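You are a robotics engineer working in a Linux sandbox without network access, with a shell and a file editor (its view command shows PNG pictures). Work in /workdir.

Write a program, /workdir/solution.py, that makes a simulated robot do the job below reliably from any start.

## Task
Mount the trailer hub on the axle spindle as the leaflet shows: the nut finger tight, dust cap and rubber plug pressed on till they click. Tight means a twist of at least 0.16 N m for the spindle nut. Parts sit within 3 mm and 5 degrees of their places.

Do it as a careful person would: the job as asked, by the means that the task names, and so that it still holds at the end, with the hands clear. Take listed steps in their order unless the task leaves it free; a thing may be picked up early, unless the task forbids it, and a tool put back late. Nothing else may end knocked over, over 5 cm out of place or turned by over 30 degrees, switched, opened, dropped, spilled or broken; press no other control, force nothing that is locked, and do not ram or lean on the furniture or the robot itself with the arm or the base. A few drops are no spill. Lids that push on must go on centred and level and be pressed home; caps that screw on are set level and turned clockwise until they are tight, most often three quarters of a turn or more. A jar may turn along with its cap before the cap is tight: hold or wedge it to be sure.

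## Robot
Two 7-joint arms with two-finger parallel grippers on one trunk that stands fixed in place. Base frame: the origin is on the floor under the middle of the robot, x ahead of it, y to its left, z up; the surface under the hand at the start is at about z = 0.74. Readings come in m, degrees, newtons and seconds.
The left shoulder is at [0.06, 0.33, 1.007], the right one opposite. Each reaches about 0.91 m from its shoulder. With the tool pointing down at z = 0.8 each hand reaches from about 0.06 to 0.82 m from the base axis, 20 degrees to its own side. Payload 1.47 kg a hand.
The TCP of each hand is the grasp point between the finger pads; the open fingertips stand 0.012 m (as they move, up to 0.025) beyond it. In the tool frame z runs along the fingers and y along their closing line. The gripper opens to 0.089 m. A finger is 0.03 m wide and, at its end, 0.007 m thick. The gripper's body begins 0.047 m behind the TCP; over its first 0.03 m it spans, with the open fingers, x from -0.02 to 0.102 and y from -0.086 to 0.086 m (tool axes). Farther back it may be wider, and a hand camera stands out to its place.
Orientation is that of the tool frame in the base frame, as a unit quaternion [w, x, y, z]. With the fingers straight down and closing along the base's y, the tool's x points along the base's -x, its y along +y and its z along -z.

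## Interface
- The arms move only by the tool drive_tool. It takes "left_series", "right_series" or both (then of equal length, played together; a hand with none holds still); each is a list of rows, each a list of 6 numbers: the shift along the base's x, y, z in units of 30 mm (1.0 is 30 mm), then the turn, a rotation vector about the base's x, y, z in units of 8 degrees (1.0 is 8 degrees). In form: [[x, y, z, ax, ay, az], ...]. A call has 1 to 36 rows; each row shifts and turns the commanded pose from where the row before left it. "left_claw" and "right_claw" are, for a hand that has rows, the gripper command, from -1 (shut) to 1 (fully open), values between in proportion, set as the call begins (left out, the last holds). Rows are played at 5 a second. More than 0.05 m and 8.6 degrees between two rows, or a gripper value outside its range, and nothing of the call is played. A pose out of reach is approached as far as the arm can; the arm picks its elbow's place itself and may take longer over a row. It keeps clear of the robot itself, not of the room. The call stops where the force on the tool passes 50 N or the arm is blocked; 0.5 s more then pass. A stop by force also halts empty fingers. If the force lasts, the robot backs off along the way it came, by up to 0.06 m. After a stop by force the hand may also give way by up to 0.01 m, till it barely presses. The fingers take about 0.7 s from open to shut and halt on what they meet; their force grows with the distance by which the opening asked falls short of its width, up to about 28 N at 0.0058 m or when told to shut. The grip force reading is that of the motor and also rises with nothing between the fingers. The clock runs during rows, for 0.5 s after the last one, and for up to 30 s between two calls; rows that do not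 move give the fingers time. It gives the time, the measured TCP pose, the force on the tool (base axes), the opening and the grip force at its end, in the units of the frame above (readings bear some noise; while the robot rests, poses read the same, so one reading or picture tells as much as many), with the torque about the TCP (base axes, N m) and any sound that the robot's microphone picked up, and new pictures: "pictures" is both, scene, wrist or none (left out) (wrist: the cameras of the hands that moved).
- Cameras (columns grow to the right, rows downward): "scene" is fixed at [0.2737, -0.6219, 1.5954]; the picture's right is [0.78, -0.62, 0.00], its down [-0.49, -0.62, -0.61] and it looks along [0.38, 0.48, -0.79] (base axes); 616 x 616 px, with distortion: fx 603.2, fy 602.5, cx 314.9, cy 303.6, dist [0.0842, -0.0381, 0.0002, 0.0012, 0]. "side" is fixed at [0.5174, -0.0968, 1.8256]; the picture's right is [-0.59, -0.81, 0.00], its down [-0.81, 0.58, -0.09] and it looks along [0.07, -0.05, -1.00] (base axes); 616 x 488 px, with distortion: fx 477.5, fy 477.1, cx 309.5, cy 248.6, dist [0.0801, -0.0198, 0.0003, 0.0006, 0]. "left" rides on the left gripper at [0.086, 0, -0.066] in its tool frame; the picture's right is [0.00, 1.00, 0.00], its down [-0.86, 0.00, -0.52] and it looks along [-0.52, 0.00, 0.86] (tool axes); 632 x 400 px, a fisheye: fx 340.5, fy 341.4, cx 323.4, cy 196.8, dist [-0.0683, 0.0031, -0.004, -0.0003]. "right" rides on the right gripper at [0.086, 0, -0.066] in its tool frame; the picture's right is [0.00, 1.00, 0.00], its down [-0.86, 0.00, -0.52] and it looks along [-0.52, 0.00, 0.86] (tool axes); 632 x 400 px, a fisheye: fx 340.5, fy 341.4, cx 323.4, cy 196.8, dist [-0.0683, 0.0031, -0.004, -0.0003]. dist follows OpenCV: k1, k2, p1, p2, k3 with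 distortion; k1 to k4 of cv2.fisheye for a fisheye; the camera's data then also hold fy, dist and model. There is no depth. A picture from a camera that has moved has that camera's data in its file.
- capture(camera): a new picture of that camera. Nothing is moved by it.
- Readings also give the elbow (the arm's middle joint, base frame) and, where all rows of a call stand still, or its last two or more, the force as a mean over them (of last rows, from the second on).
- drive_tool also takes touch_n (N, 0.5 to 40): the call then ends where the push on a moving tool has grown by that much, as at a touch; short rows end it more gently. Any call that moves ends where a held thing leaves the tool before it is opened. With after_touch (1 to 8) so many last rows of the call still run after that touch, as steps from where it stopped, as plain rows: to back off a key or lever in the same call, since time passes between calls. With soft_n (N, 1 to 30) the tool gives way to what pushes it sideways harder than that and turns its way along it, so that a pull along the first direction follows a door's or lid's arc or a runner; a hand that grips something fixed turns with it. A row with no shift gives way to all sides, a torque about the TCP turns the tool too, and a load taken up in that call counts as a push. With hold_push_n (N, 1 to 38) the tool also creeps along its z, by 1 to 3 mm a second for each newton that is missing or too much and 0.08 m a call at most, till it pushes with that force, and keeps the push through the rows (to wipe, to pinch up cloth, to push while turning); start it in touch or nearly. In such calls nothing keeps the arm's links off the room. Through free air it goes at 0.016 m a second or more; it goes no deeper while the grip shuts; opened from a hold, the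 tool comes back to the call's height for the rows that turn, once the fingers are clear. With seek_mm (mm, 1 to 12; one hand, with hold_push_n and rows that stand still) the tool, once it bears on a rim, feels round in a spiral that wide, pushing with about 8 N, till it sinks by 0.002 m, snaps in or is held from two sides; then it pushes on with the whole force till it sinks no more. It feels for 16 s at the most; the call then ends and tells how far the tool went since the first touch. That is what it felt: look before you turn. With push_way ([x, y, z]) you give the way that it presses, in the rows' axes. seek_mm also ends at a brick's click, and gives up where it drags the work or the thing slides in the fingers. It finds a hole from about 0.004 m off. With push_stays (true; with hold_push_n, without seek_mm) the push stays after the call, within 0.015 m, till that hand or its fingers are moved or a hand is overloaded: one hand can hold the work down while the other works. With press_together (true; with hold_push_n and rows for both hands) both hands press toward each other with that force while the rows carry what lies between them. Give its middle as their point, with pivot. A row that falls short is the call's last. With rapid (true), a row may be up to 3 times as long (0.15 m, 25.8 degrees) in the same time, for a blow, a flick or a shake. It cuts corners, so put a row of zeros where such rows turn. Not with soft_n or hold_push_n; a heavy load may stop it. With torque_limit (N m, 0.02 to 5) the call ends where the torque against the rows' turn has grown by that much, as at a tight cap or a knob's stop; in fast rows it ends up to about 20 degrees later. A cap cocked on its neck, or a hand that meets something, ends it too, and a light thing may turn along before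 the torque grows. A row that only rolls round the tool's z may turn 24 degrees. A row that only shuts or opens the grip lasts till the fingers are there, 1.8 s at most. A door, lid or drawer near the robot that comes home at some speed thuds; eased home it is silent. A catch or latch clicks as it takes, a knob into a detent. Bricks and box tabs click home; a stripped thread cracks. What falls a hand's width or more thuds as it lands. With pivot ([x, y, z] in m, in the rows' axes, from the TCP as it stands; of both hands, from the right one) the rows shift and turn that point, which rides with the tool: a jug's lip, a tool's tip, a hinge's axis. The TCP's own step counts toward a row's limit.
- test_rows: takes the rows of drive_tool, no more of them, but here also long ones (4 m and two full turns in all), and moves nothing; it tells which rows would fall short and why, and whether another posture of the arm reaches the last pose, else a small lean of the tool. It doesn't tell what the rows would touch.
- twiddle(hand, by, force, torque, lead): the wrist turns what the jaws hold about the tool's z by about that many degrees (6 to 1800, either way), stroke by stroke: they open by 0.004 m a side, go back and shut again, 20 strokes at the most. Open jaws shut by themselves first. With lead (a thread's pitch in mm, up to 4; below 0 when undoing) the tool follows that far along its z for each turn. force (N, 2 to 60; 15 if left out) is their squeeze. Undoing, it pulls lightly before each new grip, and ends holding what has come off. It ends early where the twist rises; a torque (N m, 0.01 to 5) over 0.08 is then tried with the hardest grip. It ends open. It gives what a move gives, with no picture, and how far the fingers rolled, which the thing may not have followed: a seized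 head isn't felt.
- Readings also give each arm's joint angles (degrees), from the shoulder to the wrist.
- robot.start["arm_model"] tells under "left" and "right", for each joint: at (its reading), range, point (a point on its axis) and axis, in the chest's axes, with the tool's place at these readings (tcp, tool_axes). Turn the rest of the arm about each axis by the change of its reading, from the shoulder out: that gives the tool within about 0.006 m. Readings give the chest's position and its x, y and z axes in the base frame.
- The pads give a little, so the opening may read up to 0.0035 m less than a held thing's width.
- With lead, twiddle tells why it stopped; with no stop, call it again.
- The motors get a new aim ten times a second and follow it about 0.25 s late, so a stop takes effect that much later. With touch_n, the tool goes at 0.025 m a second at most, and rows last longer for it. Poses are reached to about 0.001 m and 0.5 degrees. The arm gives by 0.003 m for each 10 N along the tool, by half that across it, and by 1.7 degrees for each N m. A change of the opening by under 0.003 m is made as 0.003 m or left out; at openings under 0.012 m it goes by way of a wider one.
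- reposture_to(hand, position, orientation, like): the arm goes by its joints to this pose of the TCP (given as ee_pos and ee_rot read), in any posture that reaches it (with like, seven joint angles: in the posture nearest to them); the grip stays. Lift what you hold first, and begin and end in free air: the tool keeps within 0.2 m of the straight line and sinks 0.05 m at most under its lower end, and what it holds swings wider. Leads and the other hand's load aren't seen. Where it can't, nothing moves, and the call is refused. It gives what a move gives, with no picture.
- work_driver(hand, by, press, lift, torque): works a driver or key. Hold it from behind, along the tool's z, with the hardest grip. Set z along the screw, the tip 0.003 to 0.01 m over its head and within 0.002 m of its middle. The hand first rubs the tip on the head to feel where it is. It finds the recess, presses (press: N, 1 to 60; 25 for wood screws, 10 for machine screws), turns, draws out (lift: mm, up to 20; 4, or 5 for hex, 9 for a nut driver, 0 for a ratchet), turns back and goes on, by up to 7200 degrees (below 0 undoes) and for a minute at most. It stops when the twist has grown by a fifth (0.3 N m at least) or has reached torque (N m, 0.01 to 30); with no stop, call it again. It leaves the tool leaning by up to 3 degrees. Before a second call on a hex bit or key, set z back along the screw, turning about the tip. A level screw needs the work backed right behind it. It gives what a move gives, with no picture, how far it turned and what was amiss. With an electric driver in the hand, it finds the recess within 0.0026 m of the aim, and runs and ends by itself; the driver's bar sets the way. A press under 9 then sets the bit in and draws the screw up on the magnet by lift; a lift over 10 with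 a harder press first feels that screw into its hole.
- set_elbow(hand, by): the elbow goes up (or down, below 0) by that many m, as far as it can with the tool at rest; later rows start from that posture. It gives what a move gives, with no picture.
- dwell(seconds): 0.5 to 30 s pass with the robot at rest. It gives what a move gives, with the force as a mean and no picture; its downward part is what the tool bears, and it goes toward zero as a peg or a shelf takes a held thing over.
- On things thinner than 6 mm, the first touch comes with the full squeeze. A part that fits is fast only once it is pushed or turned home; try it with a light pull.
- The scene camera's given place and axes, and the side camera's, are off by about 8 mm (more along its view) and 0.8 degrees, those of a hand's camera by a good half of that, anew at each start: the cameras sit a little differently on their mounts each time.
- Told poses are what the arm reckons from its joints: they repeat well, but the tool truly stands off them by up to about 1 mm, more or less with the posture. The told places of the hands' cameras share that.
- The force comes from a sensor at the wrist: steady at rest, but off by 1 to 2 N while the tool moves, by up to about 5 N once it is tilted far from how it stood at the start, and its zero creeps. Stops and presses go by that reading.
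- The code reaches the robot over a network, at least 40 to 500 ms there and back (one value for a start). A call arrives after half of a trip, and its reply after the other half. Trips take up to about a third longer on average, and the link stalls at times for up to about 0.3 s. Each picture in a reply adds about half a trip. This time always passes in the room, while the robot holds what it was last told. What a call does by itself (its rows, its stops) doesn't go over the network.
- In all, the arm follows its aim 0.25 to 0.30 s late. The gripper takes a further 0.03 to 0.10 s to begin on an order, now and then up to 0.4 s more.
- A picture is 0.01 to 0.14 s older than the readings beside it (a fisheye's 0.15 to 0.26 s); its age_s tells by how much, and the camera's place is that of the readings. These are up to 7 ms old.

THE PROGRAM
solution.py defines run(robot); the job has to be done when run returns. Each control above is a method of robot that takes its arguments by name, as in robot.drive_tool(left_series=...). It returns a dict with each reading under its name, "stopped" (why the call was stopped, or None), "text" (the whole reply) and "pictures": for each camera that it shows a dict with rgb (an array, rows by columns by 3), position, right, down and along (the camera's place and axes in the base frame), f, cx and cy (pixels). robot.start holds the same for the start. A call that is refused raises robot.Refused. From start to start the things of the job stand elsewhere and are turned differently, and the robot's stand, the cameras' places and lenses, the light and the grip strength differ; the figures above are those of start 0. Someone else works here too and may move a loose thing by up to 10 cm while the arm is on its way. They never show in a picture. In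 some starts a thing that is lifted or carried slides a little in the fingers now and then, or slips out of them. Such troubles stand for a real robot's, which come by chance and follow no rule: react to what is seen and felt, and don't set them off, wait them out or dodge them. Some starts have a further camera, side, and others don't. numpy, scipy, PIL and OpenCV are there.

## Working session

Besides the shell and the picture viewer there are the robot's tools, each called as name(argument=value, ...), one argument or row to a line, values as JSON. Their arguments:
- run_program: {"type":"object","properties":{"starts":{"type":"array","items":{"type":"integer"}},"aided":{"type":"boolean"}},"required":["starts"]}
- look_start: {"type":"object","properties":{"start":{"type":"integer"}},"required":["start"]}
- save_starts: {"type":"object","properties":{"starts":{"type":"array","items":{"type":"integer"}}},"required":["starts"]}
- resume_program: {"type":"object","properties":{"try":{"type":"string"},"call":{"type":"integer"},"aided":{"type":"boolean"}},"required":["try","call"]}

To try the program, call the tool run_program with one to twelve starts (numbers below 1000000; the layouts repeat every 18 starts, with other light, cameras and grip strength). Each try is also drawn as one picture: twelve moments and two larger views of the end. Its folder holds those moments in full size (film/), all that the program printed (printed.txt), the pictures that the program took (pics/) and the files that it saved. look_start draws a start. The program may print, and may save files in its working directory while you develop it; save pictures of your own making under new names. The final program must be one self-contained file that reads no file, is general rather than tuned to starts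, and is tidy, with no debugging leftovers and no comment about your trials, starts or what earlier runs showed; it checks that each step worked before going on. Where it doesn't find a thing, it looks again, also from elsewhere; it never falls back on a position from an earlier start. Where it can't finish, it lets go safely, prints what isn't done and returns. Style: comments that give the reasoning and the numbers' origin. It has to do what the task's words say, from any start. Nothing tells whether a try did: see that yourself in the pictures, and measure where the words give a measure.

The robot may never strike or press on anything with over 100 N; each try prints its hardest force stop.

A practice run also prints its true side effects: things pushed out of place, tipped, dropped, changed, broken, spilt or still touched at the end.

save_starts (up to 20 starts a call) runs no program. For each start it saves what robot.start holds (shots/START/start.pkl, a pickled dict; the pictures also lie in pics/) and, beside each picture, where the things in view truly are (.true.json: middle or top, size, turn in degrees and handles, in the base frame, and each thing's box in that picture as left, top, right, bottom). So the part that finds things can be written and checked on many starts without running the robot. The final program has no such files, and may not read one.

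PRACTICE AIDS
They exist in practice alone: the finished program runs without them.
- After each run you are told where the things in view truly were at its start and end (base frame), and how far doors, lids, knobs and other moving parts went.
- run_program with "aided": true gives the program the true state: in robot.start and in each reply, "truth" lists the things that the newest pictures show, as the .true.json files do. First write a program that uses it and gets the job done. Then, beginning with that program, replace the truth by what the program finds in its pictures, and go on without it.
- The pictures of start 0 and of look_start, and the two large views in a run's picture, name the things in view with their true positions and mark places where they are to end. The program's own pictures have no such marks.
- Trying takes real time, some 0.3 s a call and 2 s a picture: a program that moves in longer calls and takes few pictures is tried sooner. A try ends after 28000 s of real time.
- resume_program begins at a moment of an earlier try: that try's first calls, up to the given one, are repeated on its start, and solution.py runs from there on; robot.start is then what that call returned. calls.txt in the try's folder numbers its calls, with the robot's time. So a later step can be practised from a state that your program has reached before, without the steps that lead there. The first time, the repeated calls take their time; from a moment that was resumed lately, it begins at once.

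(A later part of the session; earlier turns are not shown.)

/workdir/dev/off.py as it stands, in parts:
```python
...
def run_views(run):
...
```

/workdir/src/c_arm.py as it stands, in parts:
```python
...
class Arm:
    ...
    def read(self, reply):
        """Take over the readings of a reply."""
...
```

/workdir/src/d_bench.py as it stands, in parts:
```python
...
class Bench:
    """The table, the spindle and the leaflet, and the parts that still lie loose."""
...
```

```bash
cd /workdir; cat src/e_plan.py src/z_dev.py
```

```text
# ---------------------------------------------------------------- choosing hands and poses

class Planner:
    """Weighs reach, the last joint's range and the room round the hand.

    Costs only rank the ways: 10 is about what it costs to pass a thing at 6 mm instead of 16.
    """

    PITCHES = ((0, 0), (-10, 3), (10, 6), (-20, 8), (20, 14), (-30, 14), (-40, 20))  # each with its cost

    def __init__(self, bench, arms):
        self.bench, self.arms = bench, arms
        self.dragged = []  # spots at which drags began: if a part is still there, another spot is worth a try

    def best_pose(self, hold, place, yaws, blocks, axis=UP):
        """The cost and pose that bring a hold to a place with most room and reach to spare."""
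        arm, best = hold.arm, (np.inf, None)
        hand = np.concatenate(hand_blocks(hold.gape()) + hand_blocks(min(hold.gape(), hold.shape.width))[:2])
        blocks = blocks[apart(blocks, place) < 220]
        for yaw in yaws:
            turn = arm.turn_for(place, yaw)
            pose = hold.pose_for(place, arm.yaw_for(place, turn), axis)
            spare = min(arm.spare_reach(pose), arm.spare_reach(hold.over(pose, self.bench.high())))
            cost = abs(turn - 180) / 60 + max(20 - spare, 0) / 10
            if Arm.TURNS[0] <= turn <= Arm.TURNS[1] and spare >= 0 and cost < best[0]:
                gap = self.bench.clearance(pose[:3] + tool_axes(*pose[3:]).apply(hand), blocks)
                cost += max(16 - gap, 0) ** 2 / 10
                if gap > (3 if hold.neat else 1) and cost < best[0]:
                    best = cost, pose
        return best

    def grasp(self, arm, part, shape, pitch=0, floor=-np.inf):
        """The hold on a level part, with the fingertips no lower than a floor (counted from its underside)."""
        lean = np.sin(np.radians(pitch))
        corner = 8 * np.sign(pitch)  # a leaning finger takes the part near its lower corner
        if part is HUB:  # there it has to be centred between the studs, half way up them
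            corner, floor = 10 * lean, FLANGE_TOP
        bite = max(shape.bite, floor + (15 - abs(corner)) * abs(lean))
        offset = (corner, 0, fingertip(shape.squeeze)) + tool_axes(0, pitch).inv().apply(-bite * UP)
        return Hold(arm, part, shape, offset, pitch, bite)

    def ways_to_pick(self, part, mounted=None):
        """(cost, hold, pose) for each hand and pitch that can take a part that lies flat."""
        lying, blocks = self.bench.loose[part], self.bench.obstacles(part, mounted)
        if part is NUT:  # by its flats
            turns = np.arange(30, 360, 60)
        elif part is HUB:  # between its studs, by two of its barrel's twelve flats: on corners it twists and slides
            turns = np.add.outer(np.arange(0, 360, 90), (33, 57)).ravel()
        elif lying is self.bench.rest:  # beside the ridge
            turns = (0, -10, 10, -20, 20, 180, 170, 190, 160, 200)
        else:
            turns = np.arange(0, 360, 10)
        for arm, (pitch, price) in product(self.arms, self.PITCHES * (lying.axis is UP)):
            hold = self.grasp(arm, part, lying.shape, pitch, self.bench.table - lying.place[2])
            cost, pose = self.best_pose(hold, lying.place, lying.yaw + np.array(turns), blocks)
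            if pose is not None and hold.bite < part.height - 2:  # leaning fingers would miss a washer on the table
                hold.yaw = pose[3] - lying.yaw
                yield cost + price, hold, pose

    def cramped(self, part, mounted=None):
        """Whether a part cannot be had with fingers that are about upright and have some room round them."""
        return all(cost > 12 for cost, _, _ in self.ways_to_pick(part, mounted))

    def ways_to_free(self, part):
        """(cost, hold, pose) for a part that leans or lies in a corner: any grip that gets it out.

        The fingers shut along its level diameter, open only a little, and may take it with a
        corner of their pads or with their very tips.
        """
        bench, lying = self.bench, self.bench.loose[part]
        shape, axis, blocks = lying.shape, lying.axis, bench.obstacles(part)
        turns = [turn for turn in range(0, 360, 10) if tilt(axis) * abs(np.sin(np.radians(turn))) < 12]
        touching = 59 if part is HUB else max(shape.height / 2, shape.bite + 4)  # where the pads meet it
        room = min(2 * part.radius - part.width + 7, 12)
        for arm, turn, (pitch, price) in product(self.arms, turns * int(tilt(axis) < STEEP), self.PITCHES):
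            yaw = downhill(axis) + turn
            along = tool_axes(yaw, pitch)
            level = pitch + np.degrees(np.arctan2(axis[:2] @ heading(yaw), axis[2]))
            price += abs(np.sin(np.radians(turn))) * tilt(axis)
            if part is HUB:  # by its flats, if it can be
                price += 2 * abs((yaw - lying.yaw + 15) % 30 - 15)
            for shift, depth in product((0, -6, 6, -11, 11), (12, 6, 3, 0.5) if abs(level) < 46 else ()):
                offset = (shift, 0, fingertip(shape.squeeze) - depth) + along.inv().apply(-touching * axis)
                hold = Hold(arm, part, shape, offset, level, touching - depth, room, neat=False)
                corners = list(product((-15, 15), (-shape.width / 2, shape.width / 2), [fingertip(shape.width)]))
                tips = hold.pose_for(lying.place, yaw, axis)[:3] + along.apply(corners)
                if min((tips - lying.place) @ axis) > FLANGE_TOP if part is HUB else tips[:, 2].min() > bench.table + 1:
                    cost, pose = self.best_pose(hold, lying.place, [yaw], blocks, axis)
                    if pose is not None:
                        yield cost + price + abs(shift) + 20 / (depth + 1), hold, pose

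    def pulls(self, lying):
        """(cost, spot, heading) to drag a part by. One that leans is best drawn downhill, off what it leans on."""
        shape, axis = lying.shape, lying.axis
        if tilt(axis) < (STEEP if shape.name == HUB.name else 60):
            # From its bore, where the tips hook in, out to its rim, ahead or to either side.
            for angle, (out, turn) in product(range(0, 360, 20), ((0, 0), (0.6, 0), (1, 0), (0.8, -80), (0.8, 80))):
                spot = lying.point(out * shape.radius * heading(angle + turn), shape.height)
                yield 20 * out + abs(turn) / 20 - 30 * heading(angle) @ axis[:2], spot, angle
        if tilt(axis) >= STEEP:  # by the top of its rim, at the end that leads; the hub is only ever righted
            ends = ((180, shape.rim()[0] + 4), (0, shape.rim()[1] - 4))[:1 if shape.name == HUB.name else 2]
            for (end, height), turn in product(ends, (-30, 0, 30)):
                spot = lying.point(-shape.radius * heading(downhill(axis)), height)
                yield abs(turn) / 4, spot, downhill(axis) + end + turn

    def way_to_drag(self, part, lying):
        """The arm, the pose of its shut fingers on a part, and the shift that gets the part into the open."""
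        bench = self.bench
        blocks, steep, ways = bench.obstacles(part), tilt(lying.axis) >= STEEP, []
        walls = blocks[blocks[:, 2] > min(lying.place[2], bench.table + 12) + 2]
        sink = UP * (3 if lying.axis is UP else 0)  # to spare below the tips, lest they rest on something beside it
        for price, spot, angle in self.pulls(lying):
            shift = at_height(50 * heading(angle), 0)
            path = lying.point((0, 0), part.height / 2)[:2] + np.outer(np.linspace(0.1, 1, 6), shift[:2])
            room = np.minimum(beside(path, walls).min(1) - part.radius, 20)
            price += 25 * sum(apart(spot, tried) < 10 for tried in self.dragged) - room.mean() - 4 * min(room.min(), 0)
            if bench.inside(path[-1]) < 20 or bench.leaflet_height(path[-1], part.radius + 40) > bench.table:
                price += 200  # toward the table's edge or the leaflet only if all else fails
            for arm, (pitch, lean) in product(self.arms, self.PITCHES[int(steep):5]):
                # To topple a part, the tips' lower edge has to lead: flat on its top, they would hold it upright.
                yaws = angle + 180 * (pitch > 0) + np.array([-30, 0, 30]) if steep else np.arange(0, 360, 20)
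                edge = np.array([12 * np.sign(pitch), 0, fingertip(0)])
                shut = Hold(arm, part, lying.shape, edge, pitch, 0, -lying.shape.width, neat=False)
                cost, pose = self.best_pose(shut, spot - sink, yaws, blocks)
                if pose is not None and arm.spare_reach(pose + np.r_[shift, 0, 0]) > 0:
                    ways.append((cost + price + lean, spot, arm, pose, shift))
        if not ways:
            raise Trouble(f"no hand can get at the {part.name}")
        _, spot, *way = min(ways, key=lambda way: way[0])
        self.dragged.append(spot)
        return way

    def way_onto_spindle(self, hold):
        """The cost and pose to put a held part on, if it can be from this hold."""
        part, arm, bench = hold.part, hold.arm, self.bench
        upright = abs(hold.pitch) <= (0 if part is NUT else 15)  # the nut is turned about the tool's own axis
        if arm.spindle is None or hold.shape is not part or not hold.neat or not upright:
            return np.inf, None
        # The leaflet shows the studs on the plate's diagonals.
        yaws = bench.plate_yaw + 45 + hold.yaw + np.arange(0, 360, 90) if part is HUB else np.arange(0, 360, 10)
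        blocks = np.reshape(bench.outlines(part), (-1, 7))
        return self.best_pose(hold, arm.spindle + UP * (part.seat if part is HUB else max(part.seat, 80)), yaws, blocks)

    def way_to_free_spot(self, hold):
        """A pose that sets the part down nearby in the open, in easy reach of a hand that reaches the spindle."""
        bench, radius = self.bench, hold.part.radius
        blocks, spots = bench.obstacles(hold.part, bench.mounted + [HUB]), cells(AREA[0], (38, 78), 20.0).reshape(-1, 2)
        room = beside(spots, blocks).min(1) - radius
        inside = np.array([bench.inside(spot) for spot in spots]) - radius
        reach = np.min([abs(apart(spots, arm.shoulder) - 480) for arm in self.arms if self.above(arm) is not None], 0)
        costs = (apart(spots, hold.place()) + 10 * np.maximum(70 - room, 0) + 4 * np.maximum(100 - inside, 0)
                 + 20 * np.maximum(reach - 150, 0))
        fit = (room > 12) & (inside > 5) & (bench.leaflet_height(spots, margin=radius + 60) == bench.table)
        for spot in spots[fit][np.argsort(costs[fit])]:
            pose = self.best_pose(hold, at_height(spot, bench.table), np.arange(0, 360, 15), blocks)[1]
            if pose is not None:
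                return pose
        raise Trouble(f"there is no free spot to set the {hold.part.name} down")

    def choose(self, part):
        """The best hold and pose to take a part; one that cannot go straight onto the spindle costs more."""
        ways = [(cost + min(self.way_onto_spindle(hold)[0], 20), hold, pose)
                for cost, hold, pose in self.ways_to_pick(part)]
        ways = ways or list(self.ways_to_free(part))
        if not ways:
            raise Trouble(f"no hand can get at the {part.name}")
        return min(ways, key=lambda way: way[0])[1:]

    def above(self, arm):
        """The pose with upright fingers over the spindle, if this arm reaches it with all parts on."""
        if arm.spindle is not None:
            pose = np.r_[arm.spindle + (0, 0, PLUG.seat + PLUG.height + 27), arm.yaw_for(arm.spindle, 180), 0]
            if arm.spare_reach(pose) > 0:
                return arm.within_reach(np.r_[pose[:2], self.bench.high() + 25, pose[3:]])
        return None

    def way_over_table(self, hold, goal):
        """The poses by which a part is carried to above a goal.

        It stays low, where it cannot fall far, till the stack or the leaflet is in the way.
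        """
        bench, start = self.bench, hold.arm.pose
        z, body, blocks = max(bench.low(), hold.place()[2]), hold.body(), bench.obstacles(hold.part)
        path = np.linspace(hold.over(start, z), hold.over(goal, z), 40)
        for k, pose in enumerate(path):
            if bench.clearance(pose[:3] + tool_axes(*pose[3:]).apply(body), blocks) < 12:
                turning, z = path[max(k - 1, 0)], max(z, bench.high())
                return [path[0], turning][:2 * bool(k)] + [hold.over(turning, z), hold.over(goal, z)]
        return [path[0], path[-1]]




# ---- development hook
import sys, pickle, traceback
np.set_printoptions(precision=2, suppress=True, linewidth=200)
_LOG, _N = [], [0]
_ZS = {'grease seal': 789, 'large bearing': 802, 'trailer hub': 824, 'small bearing': 855, 'thrust washer': 864, 'spindle nut': 873, 'nut retainer': 877, 'dust cap': 877, 'grease plug': 901}
def note(*a):
    _LOG.append("%d %s" % (_N[0], " ".join(("%.2f" % x if isinstance(x, float) else str(x)) for x in a)))
_TR = {}
def _err(part, place, arm):
    t = _TR.get(list(_ZS)[[0,1,2,3,4,5,6,7,8][[p.name for p in PARTS].index(part.name)]])
    if t is None: return "-"
    return "%s t%s" % (arm.axes.inv().apply(place + (0, 0, part.height / 2) - 1000 * np.array(t["centre"])).round(1), t.get("tilt"))
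def _true(part):
    t = _TR.get(list(_ZS)[[p.name for p in PARTS].index(part.name)])
    return t and "%s t%s" % (1000 * np.array(t["centre"]), t["tilt"])
def _tell(r):
    return "; ".join("%s %s t%s" % (t["name"], np.round(1000 * np.array(t["centre"])).astype(int), t.get("tilt")) for t in r.get("truth", []) if t["name"] in _ZS)
class _Spy:
    def __init__(s, robot): s.r = robot; s.start = robot.start; s.Refused = robot.Refused; s.calls = []
    def __getattr__(s, name):
        def call(**kw):
            r = getattr(s.r, name)(**kw); _N[0] += 1
            if name == "capture": _TR.clear(); _TR.update({t["name"]: t for t in r.get("truth", [])})
            f, who = sys._getframe(1), []
            while f and len(who) < 5: who.append(f.f_code.co_name); f = f.f_back
            s.calls.append((_N[0], name, who, kw, {k: v for k, v in r.items() if k != "pictures"}))
            extra = [l for l in r.get("text", "").split("\n") if l and not l.startswith(("time_s", "left_", "right_", "chest")) and name != "capture"]
            extra = [l for l in extra if "joints allow" not in l and "as much as was asked" not in l and "stops so far" not in l]
            if extra: _LOG.append("   %d [%s] %s" % (_N[0], "<".join(who[1:3]), " / ".join(extra)[:400]))
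            if "truth" in s.start and any("left the tool" in l or "thud" in l for l in extra):
                _LOG.append("   DROP at %s %s: %s" % (r["left_ee_pos"], r["right_ee_pos"], _tell(s.capture(camera="scene"))))
            return r
        return call
_run = run
def _see(job, part):
    if "truth" not in job.arms[0].robot.start: return "-"
    for c in ("scene", "left", "right"):
        for t in job.arms[0].robot.capture(camera=c)["truth"]:
            if t["name"] == list(_ZS)[PARTS.index(part)]: return "%s t%s" % (1000 * np.array(t["centre"]), t["tilt"])
def _truth(job): note('TRUTH', _tell(job.arms[0].robot.capture(camera='scene')))
def run(robot):
    spy = _Spy(robot)
    try: globals().get('_exp', _run)(spy)
    except Exception: _LOG.append(traceback.format_exc()); print(_LOG[-1][-600:])
    if "truth" in spy.start: _LOG.append("END " + _tell(spy.capture(camera="scene")))
    open("log.txt", "w").write("\n".join(_LOG) + "\n"); pickle.dump(spy.calls, open("calls.pkl", "wb"))
    print(_N[0], "calls;", [l[:90] for l in _LOG if "TROUBLE" in l][:6])
```

```bash
cd /workdir; sed -n 1,290p src/f_job.py
```

```text
# ---------------------------------------------------------------- the job

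# Views that cover one arm's half of the table: x, y (to its own side), z, turn, pitch. At pitch -25
# the camera looks about straight down; the others give the calibration its different angles.
SURVEY = ((420, 200, 1000, 45, 0), (500, 250, 980, 100, 0), (360, 480, 980, 150, -25), (620, 480, 980, 165, -25),
          (620, 120, 980, 190, -25), (380, 140, 980, 190, -25), (550, 280, 960, 185, 12), (500, 350, 980, 270, 0))
SECOND_LOOK = (30, -70, -15, 20, 0)  # every other sweep is shifted so, to see behind things
PARK = (340, 440, 1040, 180, 0)
PARKED_JOINTS = (-21, -35, 0, 136, 0, 79, 0)  # the elbow straight above the line from shoulder to hand

# Heights of the underside below which a part has got past what it could rest on too early: the
# spindle's tip or shoulder, the seal (for the hub), the nut (retainer) or the hub's rim (cap).
CAUGHT = {SEAL: 100, LARGE: 100, HUB: 50.5, SMALL: 122, WASHER: 133, NUT: 141, RETAINER: 135.5, CAP: 121, PLUG: 162}


class Job:
    def __init__(self, robot):
        self.arms = [Arm(robot, "right"), Arm(robot, "left")]
        self.bench = self.planner = self.hold = None
        self.awkward = None  # the part on which an awkward grip was tried last
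        self.swung = {}  # for each hand that points sideways, the upright place and axes it came from
        self.play = {}  # how far each mounted part sits off the spindle's axis

    # ---- keeping the arms out of trouble

    def other(self, arm):
        return self.arms[1 - self.arms.index(arm)]

    def station(self, arm, x, y, z, turn, pitch):
        place = np.array([x, arm.side * y, z], float)
        return np.r_[place, arm.yaw_for(place, turn), pitch]

    def lift_clear(self, arm):
        if self.bench:
            arm.rise(self.bench.high() + 25)

    def park(self, arm):
        goal = self.station(arm, *PARK)
        if np.abs(goal - arm.pose).max() > 5:
            self.lift_clear(arm)
            arm.move(goal)

    def use(self, arm):
        """Get the other arm out of the way, and this one over all that stands on the table."""
        self.park(self.other(arm))
        self.lift_clear(arm)
        if arm.twist() > 50:  # left to drift on, the first joint would run out of range
            note("ease", arm.name, arm.joints)
            self.park(arm)
            arm.untwist(PARKED_JOINTS)
            note("eased", arm.joints)

    # ---- getting to know the bench

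    def sweep(self, arm, attempt):
        """Views of an arm's half of the table."""
        self.use(arm)
        views = []
        for station in np.array(SURVEY) + attempt % 2 * np.array(SECOND_LOOK):
            arm.move(arm.within_reach(self.station(arm, *station)), Arm.FULL_OPENING)
            views.append(arm.look())
        return views

    def look_round(self, arm, place, z, turns):
        """Views of a place from the sides that the last joint gives, the nearest side first."""
        views = []
        for turn in turns[::1 if arm.turn_for(arm.pose, arm.pose[3]) < 180 else -1]:
            arm.move(arm.within_reach(np.r_[place[:2], z, arm.yaw_for(place, turn), 0]), Arm.FULL_OPENING)
            views.append(arm.look())
        return views

    def survey(self, attempt):
        """Calibrate both hands' cameras, and find all that is on the table."""
        views, heights = [], []
        for arm in self.arms:
            own = self.sweep(arm, attempt)
            arm.mount, height = calibrate(own, 740.0)  # the table's height as the task gives it
            views += own
            heights.append(height)
        self.bench = Bench(views, np.mean(heights))
        self.planner = Planner(self.bench, self.arms)
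        for arm in self.arms[::-1]:
            if arm.spare_reach(np.r_[self.bench.spindle + (0, 0, SPINDLE_TOP + 30), 0, 0]) > -35:
                self.sight_spindle(arm)

    def sight_spindle(self, arm):
        """Measure the spindle's tip with this arm, whose reckoning is off by up to 1 mm in its own way.

        The views go round the tip by the last joint alone, so the camera's error cancels in their
        mean. What each is off from the mean is that error, just where a held part will be.
        """
        self.use(arm)
        arm.spindle = self.bench.spindle.copy()
        if self.planner.above(arm) is not None:
            arm.spindle[2] = self.touch(arm, arm.spindle + (0, 0, SPINDLE_TOP)) - SPINDLE_TOP
            self.lift_clear(arm)
        views = self.look_round(arm, arm.spindle, arm.spindle[2] + SPINDLE_TOP + 30, (45, 135, 225, 315))
        fits = [trace([view], arm.spindle, [SPINDLE_TIP]) for view in views]
        if min(fit.share for fit in fits) < 0.3:
            raise Trouble("the spindle's tip is not seen well")
        arm.spindle = np.mean([fit.place for fit in fits], 0)
        errors = [view.told_axes @ (arm.spindle - fit.place) for view, fit in zip(views, fits)]
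        note("spindle", arm.name, self.bench.spindle, arm.spindle, np.mean(errors, 0), np.std(errors, 0), min(fit.share for fit in fits))
        arm.mount = arm.mount + np.r_[np.mean(errors, 0), 0, 0, 0]
        note("mount", arm.name, list(arm.mount.round(3)))

    def touch(self, arm, top):
        """Come down on a top with shut fingers; returns its height."""
        tips = (0, 0, fingertip(0))
        arm.move(self.planner.above(arm), opening=0)
        arm.settle(top + (0, 0, 6), tips)
        if not arm.lower(11, slow=11, touch=4):
            raise Trouble("nothing is felt on the spindle")
        return arm.point(tips)[2]

    def search(self, part, attempt):
        """Look for a part all over the table, first with the hand nearer to where it was.

        One hand's views leave some doubt behind tall things, so faint traces count only with both.
        """
        bench, views, tried = self.bench, [], []
        for arm, least in zip(sorted(self.arms, key=lambda arm: abs(arm.pose[1])), (0.2, 0)):
            views += self.sweep(arm, attempt)
            bench.update_all(views)
            if part in bench.loose:
                return True
            for spot, filled in bench.strays(views, part):
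                if filled < least or len(tried) == (2 if least else 6):
                    break
                if all(apart(spot, other) > 15 for other in tried):
                    tried.append(spot)
                    if self.examine(part, spot):
                        return True
        return HUB in bench.mounted and bench.locate_on_hub(part, self.views_of(bench.spindle, range(44, 317, 68)))

    def views_of(self, place, turns=(70, 180, 290)):
        """Views from several sides by the nearer hand."""
        arm = min(self.arms, key=lambda arm: apart(arm.shoulder, place))
        self.use(arm)
        return self.look_round(arm, place, self.bench.high() + 25, turns)

    def examine(self, part, place):
        """Look closely for a fallen part near a place; says whether it is there."""
        found = self.bench.locate(part, self.views_of(place), at_height(place, self.bench.table))
        note("examined", part.name, self.bench.loose[part].shape is part, self.bench.loose[part].point((0, 0), part.height / 2), tilt(self.bench.loose[part].axis), "true", _true(part)) if found else 0
        return found

    # ---- handling

    def approach(self, part):
        """Go over a part and look at it and round it, till all lies as was thought."""
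        bench = self.bench
        for _ in range(5):
            hold, pose = self.planner.choose(part)
            note("choose", part.name, hold.arm.name, pose, hold.neat, hold.offset, hold.pitch)
            arm, before = hold.arm, dict(bench.loose)
            self.use(arm)
            arm.move(hold.over(pose, bench.high()), hold.gape())
            view = arm.look()
            if part not in bench.update([view], before[part].place, 150) and part not in bench.handled:
                del bench.loose[part]
                raise Trouble(f"the {part.name} is no longer where it was")
            if all(bench.lies_at(other, lying.place) for other, lying in before.items()):
                return hold, pose[3], view
        raise Trouble(f"the {part.name} does not lie still")

    def pick(self, part):
        """Take a part, by a last close look at it."""
        hold, yaw, view = self.approach(part)
        arm, lying = hold.arm, self.bench.loose.pop(part)  # if this fails, it has to be found anew
        self.awkward = None if hold.neat and abs(hold.pitch) < 15 else part
        hover = UP * (lying.top() - lying.place[2] - hold.bite + 18)
        arm.move(hold.pose_for(lying.place + hover, yaw, lying.axis))
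        views = [view, arm.look()]
        edges = hold.shape.bold_edges()
        fit, now = (trace(some, lying.place, edges, lying.axis, sink=1) for some in (views, views[1:]))
        note("traced", lying.place, fit.place, now.share, "err", _err(part, fit.place, arm))
        if now.share < (0.5 if hold.neat else 0.3):  # the wood's grain gives up to 0.4, a part in the open over 0.7
            raise Trouble(f"the {part.name} is no longer where it was")
        place = at_height(fit.place, lying.place[2])
        if part in (NUT, HUB) and hold.neat:
            step = 60 if part is NUT else 90
            yaw += (yaw_of(part, views, place) + hold.yaw - yaw + step / 2) % step - step / 2
            arm.move(hold.pose_for(place + hover, yaw))
        arm.settle(place + hover - 12 * UP, hold.offset)
        self.take(hold, place)
        if arm.spindle is not None:
            # The camera looks at a held part at 45 degrees, so an error in its height is one sideways too.
            # The table's height as this arm felt it on the spindle is better than the cameras' estimate.
            hold.offset = arm.offset_of(hold.place() + (arm.spindle[2] - self.bench.table) * UP)
        if part is HUB:
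            # The springy arm would snatch it up. Its 1.7 kg are over the payload at full stretch, so
            # from there it is drawn in, by no more than its flange stands out over its foot.
            inward = np.clip(apart(place, arm.shoulder) - 740, 0, 30) * heading(arm.yaw_for(place, 180))
            arm.play([[*inward / 15, 1, 0, 0, 0]] * 15)

    def take(self, hold, place):
        """Come down round a part from just above it, and grip it."""
        arm = hold.arm
        self.bench.handled.add(hold.part)
        # The seal and the washer are so thin that the fingertips go on till they feel the table.
        # They swing lower as they shut, so they rise first, but by 2 mm less: unless they
        # scrape the table, they ride over the washer.
        thin = hold.shape.bite <= 0 and place[2] == self.bench.table
        swing = fingertip(hold.shape.squeeze) - fingertip(hold.gape())
        try:
            arm.lower(hold.place()[2] - place[2] + thin * (swing + 3))
            if thin:
                arm.play([[0, 0, swing - 2, 0, 0, 0]])
            if hold.place()[2] > place[2] + 2.5:
                raise Trouble(f"the fingers met something on their way down to the {hold.part.name}")
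            arm.grip(hold.shape.squeeze)
            hold.offset = arm.offset_of(place) * (1, 0, 1)  # the fingers centre it
            note("gripped", arm.opening, arm.grip_force, hold.offset)
            hold.check()
        except Trouble:
            arm.grip(hold.gape())
            raise
        self.hold = hold

    def drag(self, part):
        """Draw a part into the open, or topple it, with the shut fingertips, which grip better than the table."""
        lying = self.bench.loose.pop(part)  # if there is no way, it may not lie as was thought
        self.bench.handled.add(part)
        arm, pose, shift = self.planner.way_to_drag(part, lying)
        note("drag", part.name, arm.name, pose, shift)
        self.use(arm)
        arm.move(np.r_[pose[:2], self.bench.high() + 25, pose[3:]], opening=0)
        arm.move(np.r_[pose[:2], lying.top() + 35, pose[3:]])
        if arm.lower(arm.pose[2] - pose[2] + 5, slow=14 * (tilt(lying.axis) < STEEP), touch=3):
            arm.play([np.r_[shift / 10, 0, 0, 0]] * 10, hold_push_n=5, push_way=[0, 0, -1])
            arm.play([[0, 0, 10, 0, 0, 0]] * 2)
        if not (self.examine(part, lying.point((0, 0), part.height / 2) + shift / 2) or self.search(part, 0)):
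            raise Trouble(f"the {part.name} is not to be seen any more")

    def carry(self, goal):
        for pose in self.planner.way_over_table(self.hold, goal):
            self.hold.move(pose)

    def let_go(self):
        hold, self.hold = self.hold, None
        hold.arm.grip(hold.shape.width + 12)

    def set_down(self):
        """Put the held part on a free spot of the table."""
        hold, bench, arm = self.hold, self.bench, self.hold.arm
        pose = self.planner.way_to_free_spot(hold)
        note("spot", pose)
        self.carry(pose)
        hold.move(hold.over(pose, bench.low()))
        # On to the touch, as the hub's weight stretches the arm by 5 mm. Fingertips may stand out below the part.
        arm.lower(bench.low() - bench.table + 10, slow=18 * (hold.bite < 1))
        place = hold.place()
        if place[2] > bench.table + 14:  # more than a slide in the fingers would explain
            bench.felt.append(block(place, place[2], 50))
            hold.move(hold.over(pose, bench.low()))
            raise Trouble(f"something lies where the {hold.part.name} was to go")
        self.let_go()
        if hold.neat:
            bench.loose[hold.part] = Lying(at_height(place, bench.table), arm.pose[3] - hold.yaw, hold.shape, UP)
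        elif not self.examine(hold.part, place):
            raise Trouble(f"the {hold.part.name} is not where it was set down")

    def turn_over(self):
        """Pass a part that is upside down to the other hand, which takes it from the other end.

        The hands point at each other across the robot's front, rolled so that their fingers mesh.
        The hub's flange keeps them apart, so there both shut upright, which bears its weight best.
        """
        hold, part = self.hold, self.hold.part
        giver, taker = hands = hold.arm, self.other(hold.arm)
        taken = self.planner.grasp(taker, part, UPSIDE_DOWN[part] if hold.shape is part else part)
        taken.yaw = 45
        meeting = np.array([450, 0, self.bench.high() + 100])
        hold.move(hold.over(giver.pose, self.bench.high()))
        hold.move(self.station(giver, 450, 230, meeting[2], 180, 0))
        hold.measure()
        taker.move(self.station(taker, 450, 230, meeting[2], 180, 0), taken.gape())
        self.swung = {arm: (arm.pose[:3], arm.axes) for arm in hands}
        offsets = hold.offset, taken.offset + (0, 0, 80 - part.height)
        for arm, offset, roll in zip(hands, offsets, (90, 90) if part is HUB else (45, 135)):
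            axes = Rotation.from_euler("zxy", [arm.side * 90, arm.side * 90, roll], degrees=True)
            arm.glide(meeting - axes.apply(offset), axes)
            note("swung", arm.name, arm.pose, arm.joints)
        if part is HUB and taken.shape is HUB:
            self.line_up_studs(taker)
        for share in (0.9, 1):
            gap = hold.place() - taker.point(taken.offset - (0, 0, part.height))
            taker.play([np.r_[gap * (1, share, 1) / 5, 0, 0, 0]] * 5)
        note("meet", _see(self, part), giver.pose[:3], taker.pose[:3])
```

```bash
cd /workdir; sed -n 291,539p src/f_job.py
```

```text
        taker.grip(taken.shape.squeeze)
        note("handover", taker.opening, taker.grip_force, taker.force, giver.force)
        if not taker.holds():
            raise Trouble(f"the {part.name} has not passed to the other hand")
        self.hold = taken
        self.swing_back()
        note("back", _see(self, part), taker.pose[:3], giver.joints, taker.joints)
        self.park(giver)

    def swing_back(self):
        """Bring the hands that point at each other upright again, an empty one first."""
        holder = self.hold and self.hold.arm
        for arm in sorted(self.swung, key=lambda arm: arm is holder):
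            if arm is not holder:
                arm.grip(Arm.FULL_OPENING)
                # It sinks first, as the hub does by some 6 mm when only the other hand bears it.
                arm.play([[0, 0, -6, 0, 0, 0]] + [[0, arm.side * 15, 0, 0, 0, 0]] * 4)
            arm.glide(*self.swung[arm])
            del self.swung[arm]

    def line_up_studs(self, taker):
        """Roll both hands, each half the way, till the taker's fingers will pass between the hub's studs."""
        giver, axis = self.hold.arm, taker.axes.apply(-UP)
        foot = self.hold.place() - HUB.height * axis
        stud = lean_of(axis).apply(at_height(heading(yaw_of(HUB, [taker.look().squared(axis, foot)], foot)), 0))
        x, y, _ = taker.axes.inv().apply(stud)
        roll = np.degrees(np.arctan2(y, x)) % 90 - 45
        note("studs", roll)
        for arm in (giver, taker):  # they face each other, so the same roll turns them opposite ways
            arm.glide(arm.pose[:3], arm.axes * Rotation.from_euler("z", roll / 2, degrees=True))

    def fetch(self, part):
        """Get a part into a hand that can put it on; returns the pose for that."""
        planner = self.planner
        for _ in range(7):
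            # Awkward grips and drags take turns, so that one that fails is not tried over and over.
            # The hub is too heavy to drag.
            if planner.cramped(part) and (part is self.awkward and part is not HUB
                                          or not any(chain(planner.ways_to_pick(part), planner.ways_to_free(part)))):
                self.awkward = None
                self.drag(part)
                continue
            self.pick(part)
            if self.hold.shape is not part and self.hold.neat and self.hold.pitch == 0:
                self.turn_over()
            pose = planner.way_onto_spindle(self.hold)[1]
            if pose is not None:
                return pose
            self.set_down()
        raise Trouble(f"no hand can bring the {part.name} to the spindle")

    def make_room(self):
        """Move the parts that the mounted hub would shut in."""
        for part in PARTS[PARTS.index(HUB) + 1:]:
            if part in self.bench.loose and self.planner.cramped(part, PARTS[:3]):
                self.pick(part)
                self.set_down()

    # ---- mounting

    def foot(self, part, arm):
        """The axis for a part. The cap goes on the hub and the plug in the cap, wherever their play has left these."""
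        return arm.spindle + self.play.get({CAP: HUB, PLUG: CAP}.get(part), 0)

    def put_on(self):
        """Lower the held part over the spindle and let it go; if it is caught up, feel for the way."""
        hold, bench = self.hold, self.bench
        arm, part, foot = hold.arm, hold.part, self.foot(hold.part, hold.arm)
        hold.measure()
        arm.settle(at_height(foot, bench.high() - 11), hold.offset)
        note("settled", hold.place() - foot)
        if part is SEAL:  # squashed flat for the way here, it now has to be round enough for the spindle
            arm.grip(SEAL.width - 11)
        for attempt in range(3):
            if attempt == 2 and part is not PLUG:  # rubber would drag the cap along
                arm.play(np.zeros((10, 6)), hold_push_n=6, seek_mm=4, push_way=[0, 0, -1])
                arm.play([[0, 0, 4, 0, 0, 0]])  # takes the push off: the arm gives 0.7 mm a newton
            # The palm, 47 mm behind the TCP, would meet the spindle's tip before the seal and the large
            # bearing are home, and the fingertips do meet the hub before the small bearing and the
            # washer are. So these four slide down the rest of the way by themselves.
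            depth = min(hold.place()[2] - foot[2] - part.seat + 8, arm.pose[2] + 44 - foot[2] - SPINDLE_TOP)
            arm.lower(depth, slow=24 * (part in (SMALL, WASHER, RETAINER)))  # a knock would tilt the flat ones
            note("lowered", hold.place() - foot, arm.force)
            if hold.place()[2] - foot[2] > CAUGHT[part]:
                hold.measure()  # it may have slid down in the fingers
            if hold.place()[2] - foot[2] < CAUGHT[part]:
                self.let_go()
                return self.tighten(arm) if part is NUT else None
        raise Trouble(f"the {part.name} does not go on")

    def tighten(self, arm):
        """Run the nut down and twist it to 0.25 N m, half as much again as the task's 0.16."""
        tips = (0, 0, fingertip(NUT.width))
        for _ in range(6):
            # Two turns of 1.5 mm a call; the fingertips follow the nut but stay off the washer.
            stop = arm.call("twiddle", hand=arm.name, by=720, force=20, torque=0.25, lead=1.5)
            note("twiddle", arm.point(tips) - arm.spindle, stop)
            if "rose to the torque" in (stop or ""):
                return
            arm.play([[0, 0, max(arm.spindle[2] + NUT.seat + 6 - arm.point(tips)[2], -3), 0, 0, 0]])
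        raise Trouble("the nut does not get tight")

    def clicked(self):
        return any(arm.clicked for arm in self.arms)

    def press(self, part, arm, place):
        """Press the cap or the plug on till it has clicked and has borne 25 N; says whether it clicked.

        Each step adds 3.4 N. Twelve of them stay under the 50 N at which the robot stops.
        """
        self.touch(arm, place + (0, 0, part.height))
        before, rows = arm.force.copy(), []
        while len(rows) < 24 and not (self.clicked() and (arm.force - before)[2] > 25):
            # The tool gives sideways by 0.15 mm a newton, which is taken back lest it drag the part.
            rows += [[*(0.15 * (arm.force - before)[:2]), -1.5, 0, 0, 0]] * 2
            arm.play(rows[-2:])
        arm.play(-np.array(rows[::-1]))  # the arm's aim has gone far below the tool: back the way it came
        return self.clicked()

    def inspect(self, part, arm):
        """Where the part is on the spindle, seen from two sides."""
        self.use(arm)
        views = self.look_round(arm, arm.spindle, self.bench.high() + 25, (90, 270))
        score, fit = pose_on_spindle(part, views, arm.spindle)
        note("inspect", part.name, fit.place - self.foot(part, arm) - (0, 0, part.seat), tilt(fit.axis), fit.share, score, "err", _err(part, fit.place, arm))
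        if score < 0.3:  # it may hang cocked further up: unlike a chance likeness, that is round the spindle
            shape, cocked = pose_of(part, views, arm.spindle + (0, 0, part.seat + 4)) or (None, None)
            if shape is part and cocked.share > 0.55 and apart(cocked.place, arm.spindle) < 3 and tilt(cocked.axis) > 8:
                note("cocked", cocked.place - arm.spindle, tilt(cocked.axis), cocked.share)
                return cocked
        # Against steel a part scores from 0.23 up. The hub's empty bore is a little like the small bearing.
        if score < (0.27 if part is SMALL else 0.17):
            raise Trouble(f"the {part.name} is not seen on the spindle")
        return fit

    def sits(self, part, arm, fit, sideways):
        """Whether a part is within the task's 3 mm of its height and 5 degrees of level, and so near the axis."""
        off = fit.place - self.foot(part, arm) - (0, 0, part.seat)
        # The thin rings' tilt and the seal's height are seen poorly, and the next parts press these home.
        level = tilt(fit.axis) < (7 if part in (SEAL, WASHER) else 4)
        return level and abs(off[2]) < (5 if part is SEAL else 3) and np.hypot(*off[:2]) < sideways

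    def push_down(self, part, arm, yaw):
        """Ease a ring down with a fingertip on either side of the spindle; the one on its high side frees it."""
        opening = 2 * SPINDLE_TIP.radius + 8
        arm.move(np.r_[arm.spindle[:2], self.bench.high() + 25, yaw, 0], opening)
        arm.settle(arm.spindle + (0, 0, SPINDLE_TOP + 10), (0, 0, fingertip(opening)))
        depth = SPINDLE_TOP + 10 - part.seat - part.height - 2
        arm.lower(depth, slow=depth, touch=10)
        note("pushed", arm.point((0, 0, fingertip(opening))) - arm.spindle, arm.force)

    def reseat(self, part, arm, fit):
        """Put right a part that sits amiss on the spindle."""
        if part in (SEAL, LARGE, HUB):
            raise Trouble(f"the {part.name} is stuck on the spindle")
        # The fingers stand on the high and low side of the washer, and grip any other part where it is level.
        facing = arm.turn_for(arm.spindle, downhill(fit.axis) + 90 * (part is WASHER))
        yaw = arm.yaw_for(arm.spindle, 90 + (facing - 90) % 180)
        if part is WASHER:
            return self.push_down(part, arm, yaw)
        hold = self.planner.grasp(arm, part, part)
        place = fit.place + (part.bite + part.height) / 2 * (fit.axis - UP)  # upright, it would be there
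        pose = hold.pose_for(place, yaw)
        arm.move(hold.over(pose, self.bench.high()), hold.gape())
        arm.settle(place + UP * (part.height - part.bite + 6), hold.offset)
        self.take(hold, place)
        if part is NUT:  # it may have caught the thread, so it is not pulled at
            self.let_go()
            return self.tighten(arm)
        hold.move(hold.over(pose, self.bench.high()))
        if tilt(fit.axis) > 5:  # it keeps its lean in the fingers, till it stands on the table
            hold.neat = False
            self.set_down()
            self.carry(self.fetch(part))
        self.put_on()

    def finish(self, part):
        """Check that a part sits in its place, and press it on if it is one that clicks."""
        arms = [arm for arm in self.arms if self.planner.above(arm) is not None]
        arm = min(arms, key=lambda arm: apart(arm.pose, arm.spindle))
        fast = part not in (CAP, PLUG)
        for _ in range(6):
            fit = self.inspect(part, arm)
            # The plug is only pressed with its stem in the hole.
            if self.sits(part, arm, fit, 1.4 if part is PLUG and not self.clicked() else 3):
                if fast:
                    self.play[part] = (fit.place - arm.spindle) * (1, 1, 0)
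                    self.bench.mounted.append(part)
                    arm.clicked = self.other(arm).clicked = False
                    return
                fast = self.press(part, arm, fit.place)
                if fast:
                    continue
                fit = self.inspect(part, arm)
            if self.clicked():  # what has clicked home is not pulled at
                break
            self.reseat(part, arm, fit)
        raise Trouble(f"the {part.name} does not sit in its place")

    def mount(self, part, attempt):
        """Mount a part from wherever it is: in a hand, on the table, or on the spindle already."""
        self.swing_back()
        if self.hold:
            self.set_down()
        if part is HUB:
            self.make_room()
        if part in self.bench.loose or self.search(part, attempt):
            self.carry(self.fetch(part))
            self.put_on()
        self.finish(part)

    def persist(self, step, attempts):
        """Try a step till it works; it is told how many attempts have failed."""
        for attempt in range(attempts):
            try:
                return step(attempt)
            except Trouble as trouble:
                note("TROUBLE", trouble)
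                if self.hold and not self.hold.arm.holds():
                    self.let_go()
                if attempt == attempts - 1:
                    raise

    def withdraw(self, attempt):
        """Leave nothing in the hands, and take them away from the work."""
        self.swing_back()
        if self.hold and attempt < 2:
            self.set_down()
        elif self.hold:  # no way to a free spot: lower it where it is
            self.hold.arm.lower(self.hold.place()[2] - self.bench.table + 10, slow=18)
            self.let_go()
        for arm in self.arms:
            self.park(arm)


def run(robot):
    job = Job(robot)
    try:
        job.persist(job.survey, 3)
        for part in PARTS:
            job.persist(partial(job.mount, part), 7)
        print("All parts are mounted.")
    except Trouble as trouble:
        left = PARTS[len(job.bench.mounted):] if job.bench else PARTS
        print(f"Not done, as {trouble}. Still to be mounted:", ", ".join(part.name for part in left))
    try:
        job.persist(job.withdraw, 4)
    except Trouble as trouble:
        print("The hands are not clear:", trouble)
```

```bash
cd /workdir; cat dev/off.py dev/sum.sh dev/catches.py dev/sub.py; ls runs/049_start229 runs/049_start229/pics | head -30; ls runs/052_start233; nproc; ls shots | head -50
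```

```text
import sys,glob,time,pickle; sys.path[:0]=['/workdir/dev']
import cam
src=''.join(open(f).read() for f in sorted(glob.glob('/workdir/src/[a-y]_*.py')))
exec(compile(src,'sol','exec'))
np.set_printoptions(precision=2,suppress=True,linewidth=200)
TN=dict(zip(PARTS,['grease seal','large bearing','trailer hub','small bearing','thrust washer','spindle nut','nut retainer','dust cap','grease plug']))
def mkview(f,mount=np.zeros(6),opening=88.9):
    c=cam.load(f); v=View(c,mount)
    A=np.array([[0,1,0],[-0.857,0,-0.515],[-0.515,0,0.857]]); R=v.told_axes.T@A; tcp=v.told_place-R@np.array([86,0,-66.])
    b=hand_blocks(opening)
    for k in range(6): v.hide(tcp+b[k]@R.T)
    return v
def survey(s,run='011'):
    try: return [mkview(f,m) for f,m in pickle.load(open(f'/tmp/sv_{run}_{s}.pkl','rb'))]
    except FileNotFoundError: pass
    out=[];rec=[]
    for h in('right','left'):
        fs=sorted(glob.glob(f'/workdir/runs/{run}_start{s}/pics/*_{h}.png'))[1:9]
        vs=[mkview(f) for f in fs]; m,z=calibrate(vs,740.); print(s,h,m,round(z,2)); out+=vs; rec+=[(f,m) for f in fs]
    pickle.dump(rec,open(f'/tmp/sv_{run}_{s}.pkl','wb')); return out
def load_run(d):
    "calls, and {call number: picture file}"
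    calls=pickle.load(open(d+'/calls.pkl','rb')); fs=sorted(f for f in glob.glob(d+'/pics/*.png') if '/000_' not in f)
    fs.sort(key=lambda f:int(f.split('/')[-1].split('_')[0]))
    caps=[c for c in calls if c[1]=='capture']; assert len(caps)==len(fs),(len(caps),len(fs))
    return calls,{c[0]:f for c,f in zip(caps,fs)}
def cal_run(d):
    calls,P=load_run(d); k=sorted(P); out={}; V=[]
    for h,ks in(('right',k[:8]),('left',k[8:16])):
        vs=[mkview(P[i]) for i in ks]; out[h],z=calibrate(vs,740.); V+=vs; print(h,out[h],z)
    return calls,P,out,V
def endviews(s,run='018'):
    d=f'/workdir/runs/{run}_start{s}'; M,T=pickle.load(open(d+'/end.pkl','rb'))
    fs=sorted([f for f in glob.glob(d+'/pics/*.png') if 'scene' not in f and 'side' not in f],key=lambda f:int(f.split('/')[-1].split('_')[0]))[-16:]
    return [mkview(f,M[0 if 'right' in f else 1]) for f in fs]
def toimg(p): return np.clip(np.exp(p.tone)*(170,140,100),0,255).astype(np.uint8)
def crop(v,c,half=42,n=200):
    u=v.project(np.array(c,float)); k=half*v.focal[0]/np.linalg.norm(c-v.place)
    return cv2.resize(cv2.getRectSubPix(v.rgb,(int(2*k),int(2*k)),tuple(map(float,u))),(n,n),interpolation=cv2.INTER_CUBIC)
def nearviews(V,c,k):
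    c=np.array(c,float); ok=[v for v in V if v.sample(v.valid,c.reshape(1,1,3))[0,0]>0.5]
    return sorted(ok,key=lambda v:np.linalg.norm(v.place-c))[:k]
import re
def run_views(run):
    "calls and a function: call number -> View, with the run's own mounts"
    calls,P=load_run('/workdir/runs/'+run); log=open(f'/workdir/runs/{run}/log.txt').read(); M={}
    for h,a in re.findall(r'mount (\w+) \[(.*?)\]\n',log): M[h]=np.array([float(x) for x in re.findall(r'-?\d+\.\d+',a.replace('float64',''))])
    if len(M)<2: M={**cal_run('/workdir/runs/'+run)[2],**M}
    W={}; w={'left':88.9,'right':88.9}
    for n,nm,who,kw,r in calls:
        for h in w:
            if h+'_grip_width' in r: w[h]=1000*r[h+'_grip_width']
        if nm=='capture' and kw['camera'] in M: W[n]=(kw['camera'],w[kw['camera']],who)
    return calls,W,lambda n:mkview(P[n],M[W[n][0]],W[n][1])
#!/bin/bash
# sum.sh RUNGLOB [pattern]
cd /workdir; for d in runs/$1; do echo "== $d"; grep -E "${2:-XDROP|TROUBLE|examined|drag|handover|studs|Error|False \[|DROP at}" $d/log.txt | grep -v "TROUBLE x" | sed -E 's/np.float64//g; s/  +/ /g; s/(DROP at [^:]*):.*/\1/' | cut -c1-${3:-170}; done
import re,glob,collections,sys
N=collections.Counter()
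for d in sorted(glob.glob('runs/0*_*')):
    try: L=open(d+'/log.txt').read().split('\n')
    except: continue
    if d<'runs/'+sys.argv[1]: continue
    part=None; seq=[]; prev=''
    for l in L:
        m=re.match(r'\d+ choose (.*?) (left|right) ',l)
        if m: part=m.group(1)
        l=re.sub(r' +',' ',l)
        if re.match(r'\d+ settled',l): seq=[prev,l]; N[part]+=1
        elif seq and re.match(r'\d+ (lowered|held|caught)',l): seq.append(l)
        elif seq and re.match(r'\d+ (inspect|TROUBLE|twiddle)',l):
            if len(seq)>3: print(d[5:],part); print('\n'.join('     '+s[:110] for s in seq+[l]))
            seq=[]
        if re.match(r'\d+ held',l): prev=l
print(N)
def sub(p,a,b):
    p='/workdir/src/'+p; s=open(p).read(); assert s.count(a)==1,(p,a,s.count(a)); open(p,'w').write(s.replace(a,b))
def between(f,a,b,new):
    f='/workdir/src/'+f; s=open(f).read(); i=s.index(a); j=s.index(b,i); open(f,'w').write(s[:i]+new+s[j:])
runs/049_start229:
calls.pkl
calls.txt
film
film.png
log.txt
pics
printed.txt
solution.py

runs/049_start229/pics:
000_left.json
000_left.png
000_right.json
000_right.png
000_scene.json
000_scene.png
000_side.json
000_side.png
004_right.json
004_right.png
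007_right.json
007_right.png
009_right.json
009_right.png
012_right.json
012_right.png
014_right.json
014_right.png
017_right.json
calls.pkl
calls.txt
film
film.png
log.txt
pics
printed.txt
solution.py
2
0
1
10
11
12
13
14
15
16
17
2
229
233
3
4
5
6
7
8
9
```

```bash
cd /workdir; cat > /tmp/nutchk.py <<'EOF'
import sys; sys.path[:0]=['/workdir/dev']
exec(open('/workdir/dev/off.py').read())
LOG=[]
def note(*a): LOG.append(a)
for run in sys.argv[1:]:
    calls,W,view=run_views(run)
    ks=sorted(W)[:16]; V=[view(k) for k in ks]
    log=open(f'/workdir/runs/{run}/log.txt').read()
    old={m[0]:(m[1],m[2]) for m in re.findall(r'seen (.*?) True \[(.*?)\] ([\d.]+)',log)[:9]}
    LOG.clear(); b=Bench(V,741.0)
    new={a[1]:(a[3],a[4]) for a in LOG if a[0]=='seen'}
    print(run,len(new),'nut',old.get('nut'),new.get('nut'),'| min',min((round(v[1],2),k) for k,v in new.items()),flush=True)
EOF
(python3 /tmp/nutchk.py 049_start229 049_start230 049_start231 049_start232 049_start233 049_start234 049_start235 > /tmp/n1.txt 2>&1 &) ; python3 /tmp/nutchk.py 047_start220 047_start221 047_start222 047_start223 047_start224 047_start225 047_start226 047_start227; sleep 3; cat /tmp/n1.txt
```

```text
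047_start220 9 nut ('500.5  295.5  739.04', '0.75') (array([500.5, 295.5, 741. ]), 0.7103629112243652) | min (0.58, 'large bearing')
047_start221 9 nut ('437.5  309.5  739.58', '0.76') (array([438.5, 309.5, 741. ]), 0.7193104028701782) | min (0.59, 'nut retainer')
047_start222 9 nut ('416.5  131.5  739.79', '0.71') (array([416.5, 131.5, 741. ]), 0.6801276803016663) | min (0.61, 'grease seal')
047_start223 9 nut ('637.5  281.5  740.08', '0.68') (array([637.5, 281.5, 741. ]), 0.6518468856811523) | min (0.54, 'dust cap')
047_start224 9 nut ('549.5  220.5  740.01', '0.69') (array([549.5, 221.5, 741. ]), 0.6803454160690308) | min (0.5, 'large bearing')
047_start225 9 nut ('615.5    8.5  739.83', '0.72') (array([615.5,   8.5, 741. ]), 0.6820856928825378) | min (0.63, 'grease seal')
047_start226 9 nut ('513.5  303.5  739.82', '0.75') (array([513.5, 303.5, 741. ]), 0.7087717652320862) | min (0.64, 'nut retainer')
047_start227 9 nut ('521.5 -72.5 740. ', '0.65') (array([521.5, -72.5, 741. ]), 0.6369336843490601) | min (0.63, 'grease seal')
049_start229 9 nut ('318.5  163.5  739.05', '0.68') (array([318.5, 164.5, 741. ]), 0.6171676516532898) | min (0.55, 'large bearing')
049_start230 9 nut ('480.5   63.5  739.38', '0.68') (array([479.5,  64.5, 741. ]), 0.6706817746162415) | min (0.62, 'large bearing')
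049_start231 9 nut ('399.5 120.5 738.9', '0.69') (array([400.5, 120.5, 741. ]), 0.6744292974472046) | min (0.58, 'washer')
right [-0.88  1.98  4.45  0.14 -0.17 -0.11] 739.3446317352308
left [ -2.15   1.89 -12.46  -0.03   0.26   0.06] 740.637390903524
049_start232 9 nut ('596.5  -19.5  739.99', '0.65') (array([596.5, -19.5, 741. ]), 0.5861939787864685) | min (0.55, 'large bearing')
right [ 1.96 -1.56  6.43 -0.74  0.1   0.01] 739.1757538113368
left [ 1.93 -2.81 -1.51 -0.04  0.47 -0.38] 739.5140300346665
049_start233 9 nut ('480.5   83.5  739.34', '0.72') (array([480.5,  83.5, 741. ]), 0.6894963979721069) | min (0.54, 'nut retainer')
049_start234 9 nut ('688.5  216.5  739.86', '0.65') (array([688.5, 216.5, 741. ]), 0.6471347212791443) | min (0.6, 'rubber plug')
```

```bash
cd /workdir; sed -i "s/b=Bench(V,741.0)/b=Bench(V,float(old['nut'][0].split()[2]))/" /tmp/nutchk.py
(python3 /tmp/nutchk.py 049_start229 049_start230 049_start231 049_start232 049_start233 049_start234  > /tmp/n1.txt 2>&1 &) ; python3 /tmp/nutchk.py 047_start220 047_start221 047_start222 047_start223 047_start224 047_start225 047_start226 ; sleep 10; grep -v '^right\|^left' /tmp/n1.txt
```

```text
047_start220 9 nut ('500.5  295.5  739.04', '0.75') (array([500.5 , 295.5 , 739.04]), 0.6974994540214539) | min (0.61, 'large bearing')
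047_start221 9 nut ('437.5  309.5  739.58', '0.76') (array([437.5 , 310.5 , 739.58]), 0.7578234672546387) | min (0.63, 'grease seal')
047_start222 9 nut ('416.5  131.5  739.79', '0.71') (array([416.5 , 131.5 , 739.79]), 0.6958268284797668) | min (0.61, 'grease seal')
047_start223 9 nut ('637.5  281.5  740.08', '0.68') (array([638.5 , 281.5 , 740.08]), 0.6656147241592407) | min (0.59, 'dust cap')
047_start224 9 nut ('549.5  220.5  740.01', '0.69') (array([549.5 , 221.5 , 740.01]), 0.7106416821479797) | min (0.52, 'large bearing')
047_start225 9 nut ('615.5    8.5  739.83', '0.72') (array([615.5 ,   8.5 , 739.83]), 0.71547532081604) | min (0.64, 'grease seal')
047_start226 9 nut ('513.5  303.5  739.82', '0.75') (array([513.5 , 303.5 , 739.82]), 0.7389297485351562) | min (0.66, 'grease seal')
049_start229 9 nut ('318.5  163.5  739.05', '0.68') (array([317.5 , 164.5 , 739.05]), 0.6571497321128845) | min (0.61, 'grease seal')
049_start230 9 nut ('480.5   63.5  739.38', '0.68') (array([479.5 ,  64.5 , 739.38]), 0.6669982671737671) | min (0.64, 'large bearing')
049_start231 9 nut ('399.5 120.5 738.9', '0.69') (array([400.5, 120.5, 738.9]), 0.6882160902023315) | min (0.64, 'grease seal')
049_start232 9 nut ('596.5  -19.5  739.99', '0.65') (array([596.5 , -19.5 , 739.99]), 0.6576527953147888) | min (0.58, 'large bearing')
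049_start233 9 nut ('480.5   83.5  739.34', '0.72') (array([480.5 ,  82.5 , 739.34]), 0.7040944695472717) | min (0.6, 'nut retainer')
049_start234 9 nut ('688.5  216.5  739.86', '0.65') (array([689.5 , 216.5 , 739.86]), 0.6544304490089417) | min (0.65, 'nut')
```

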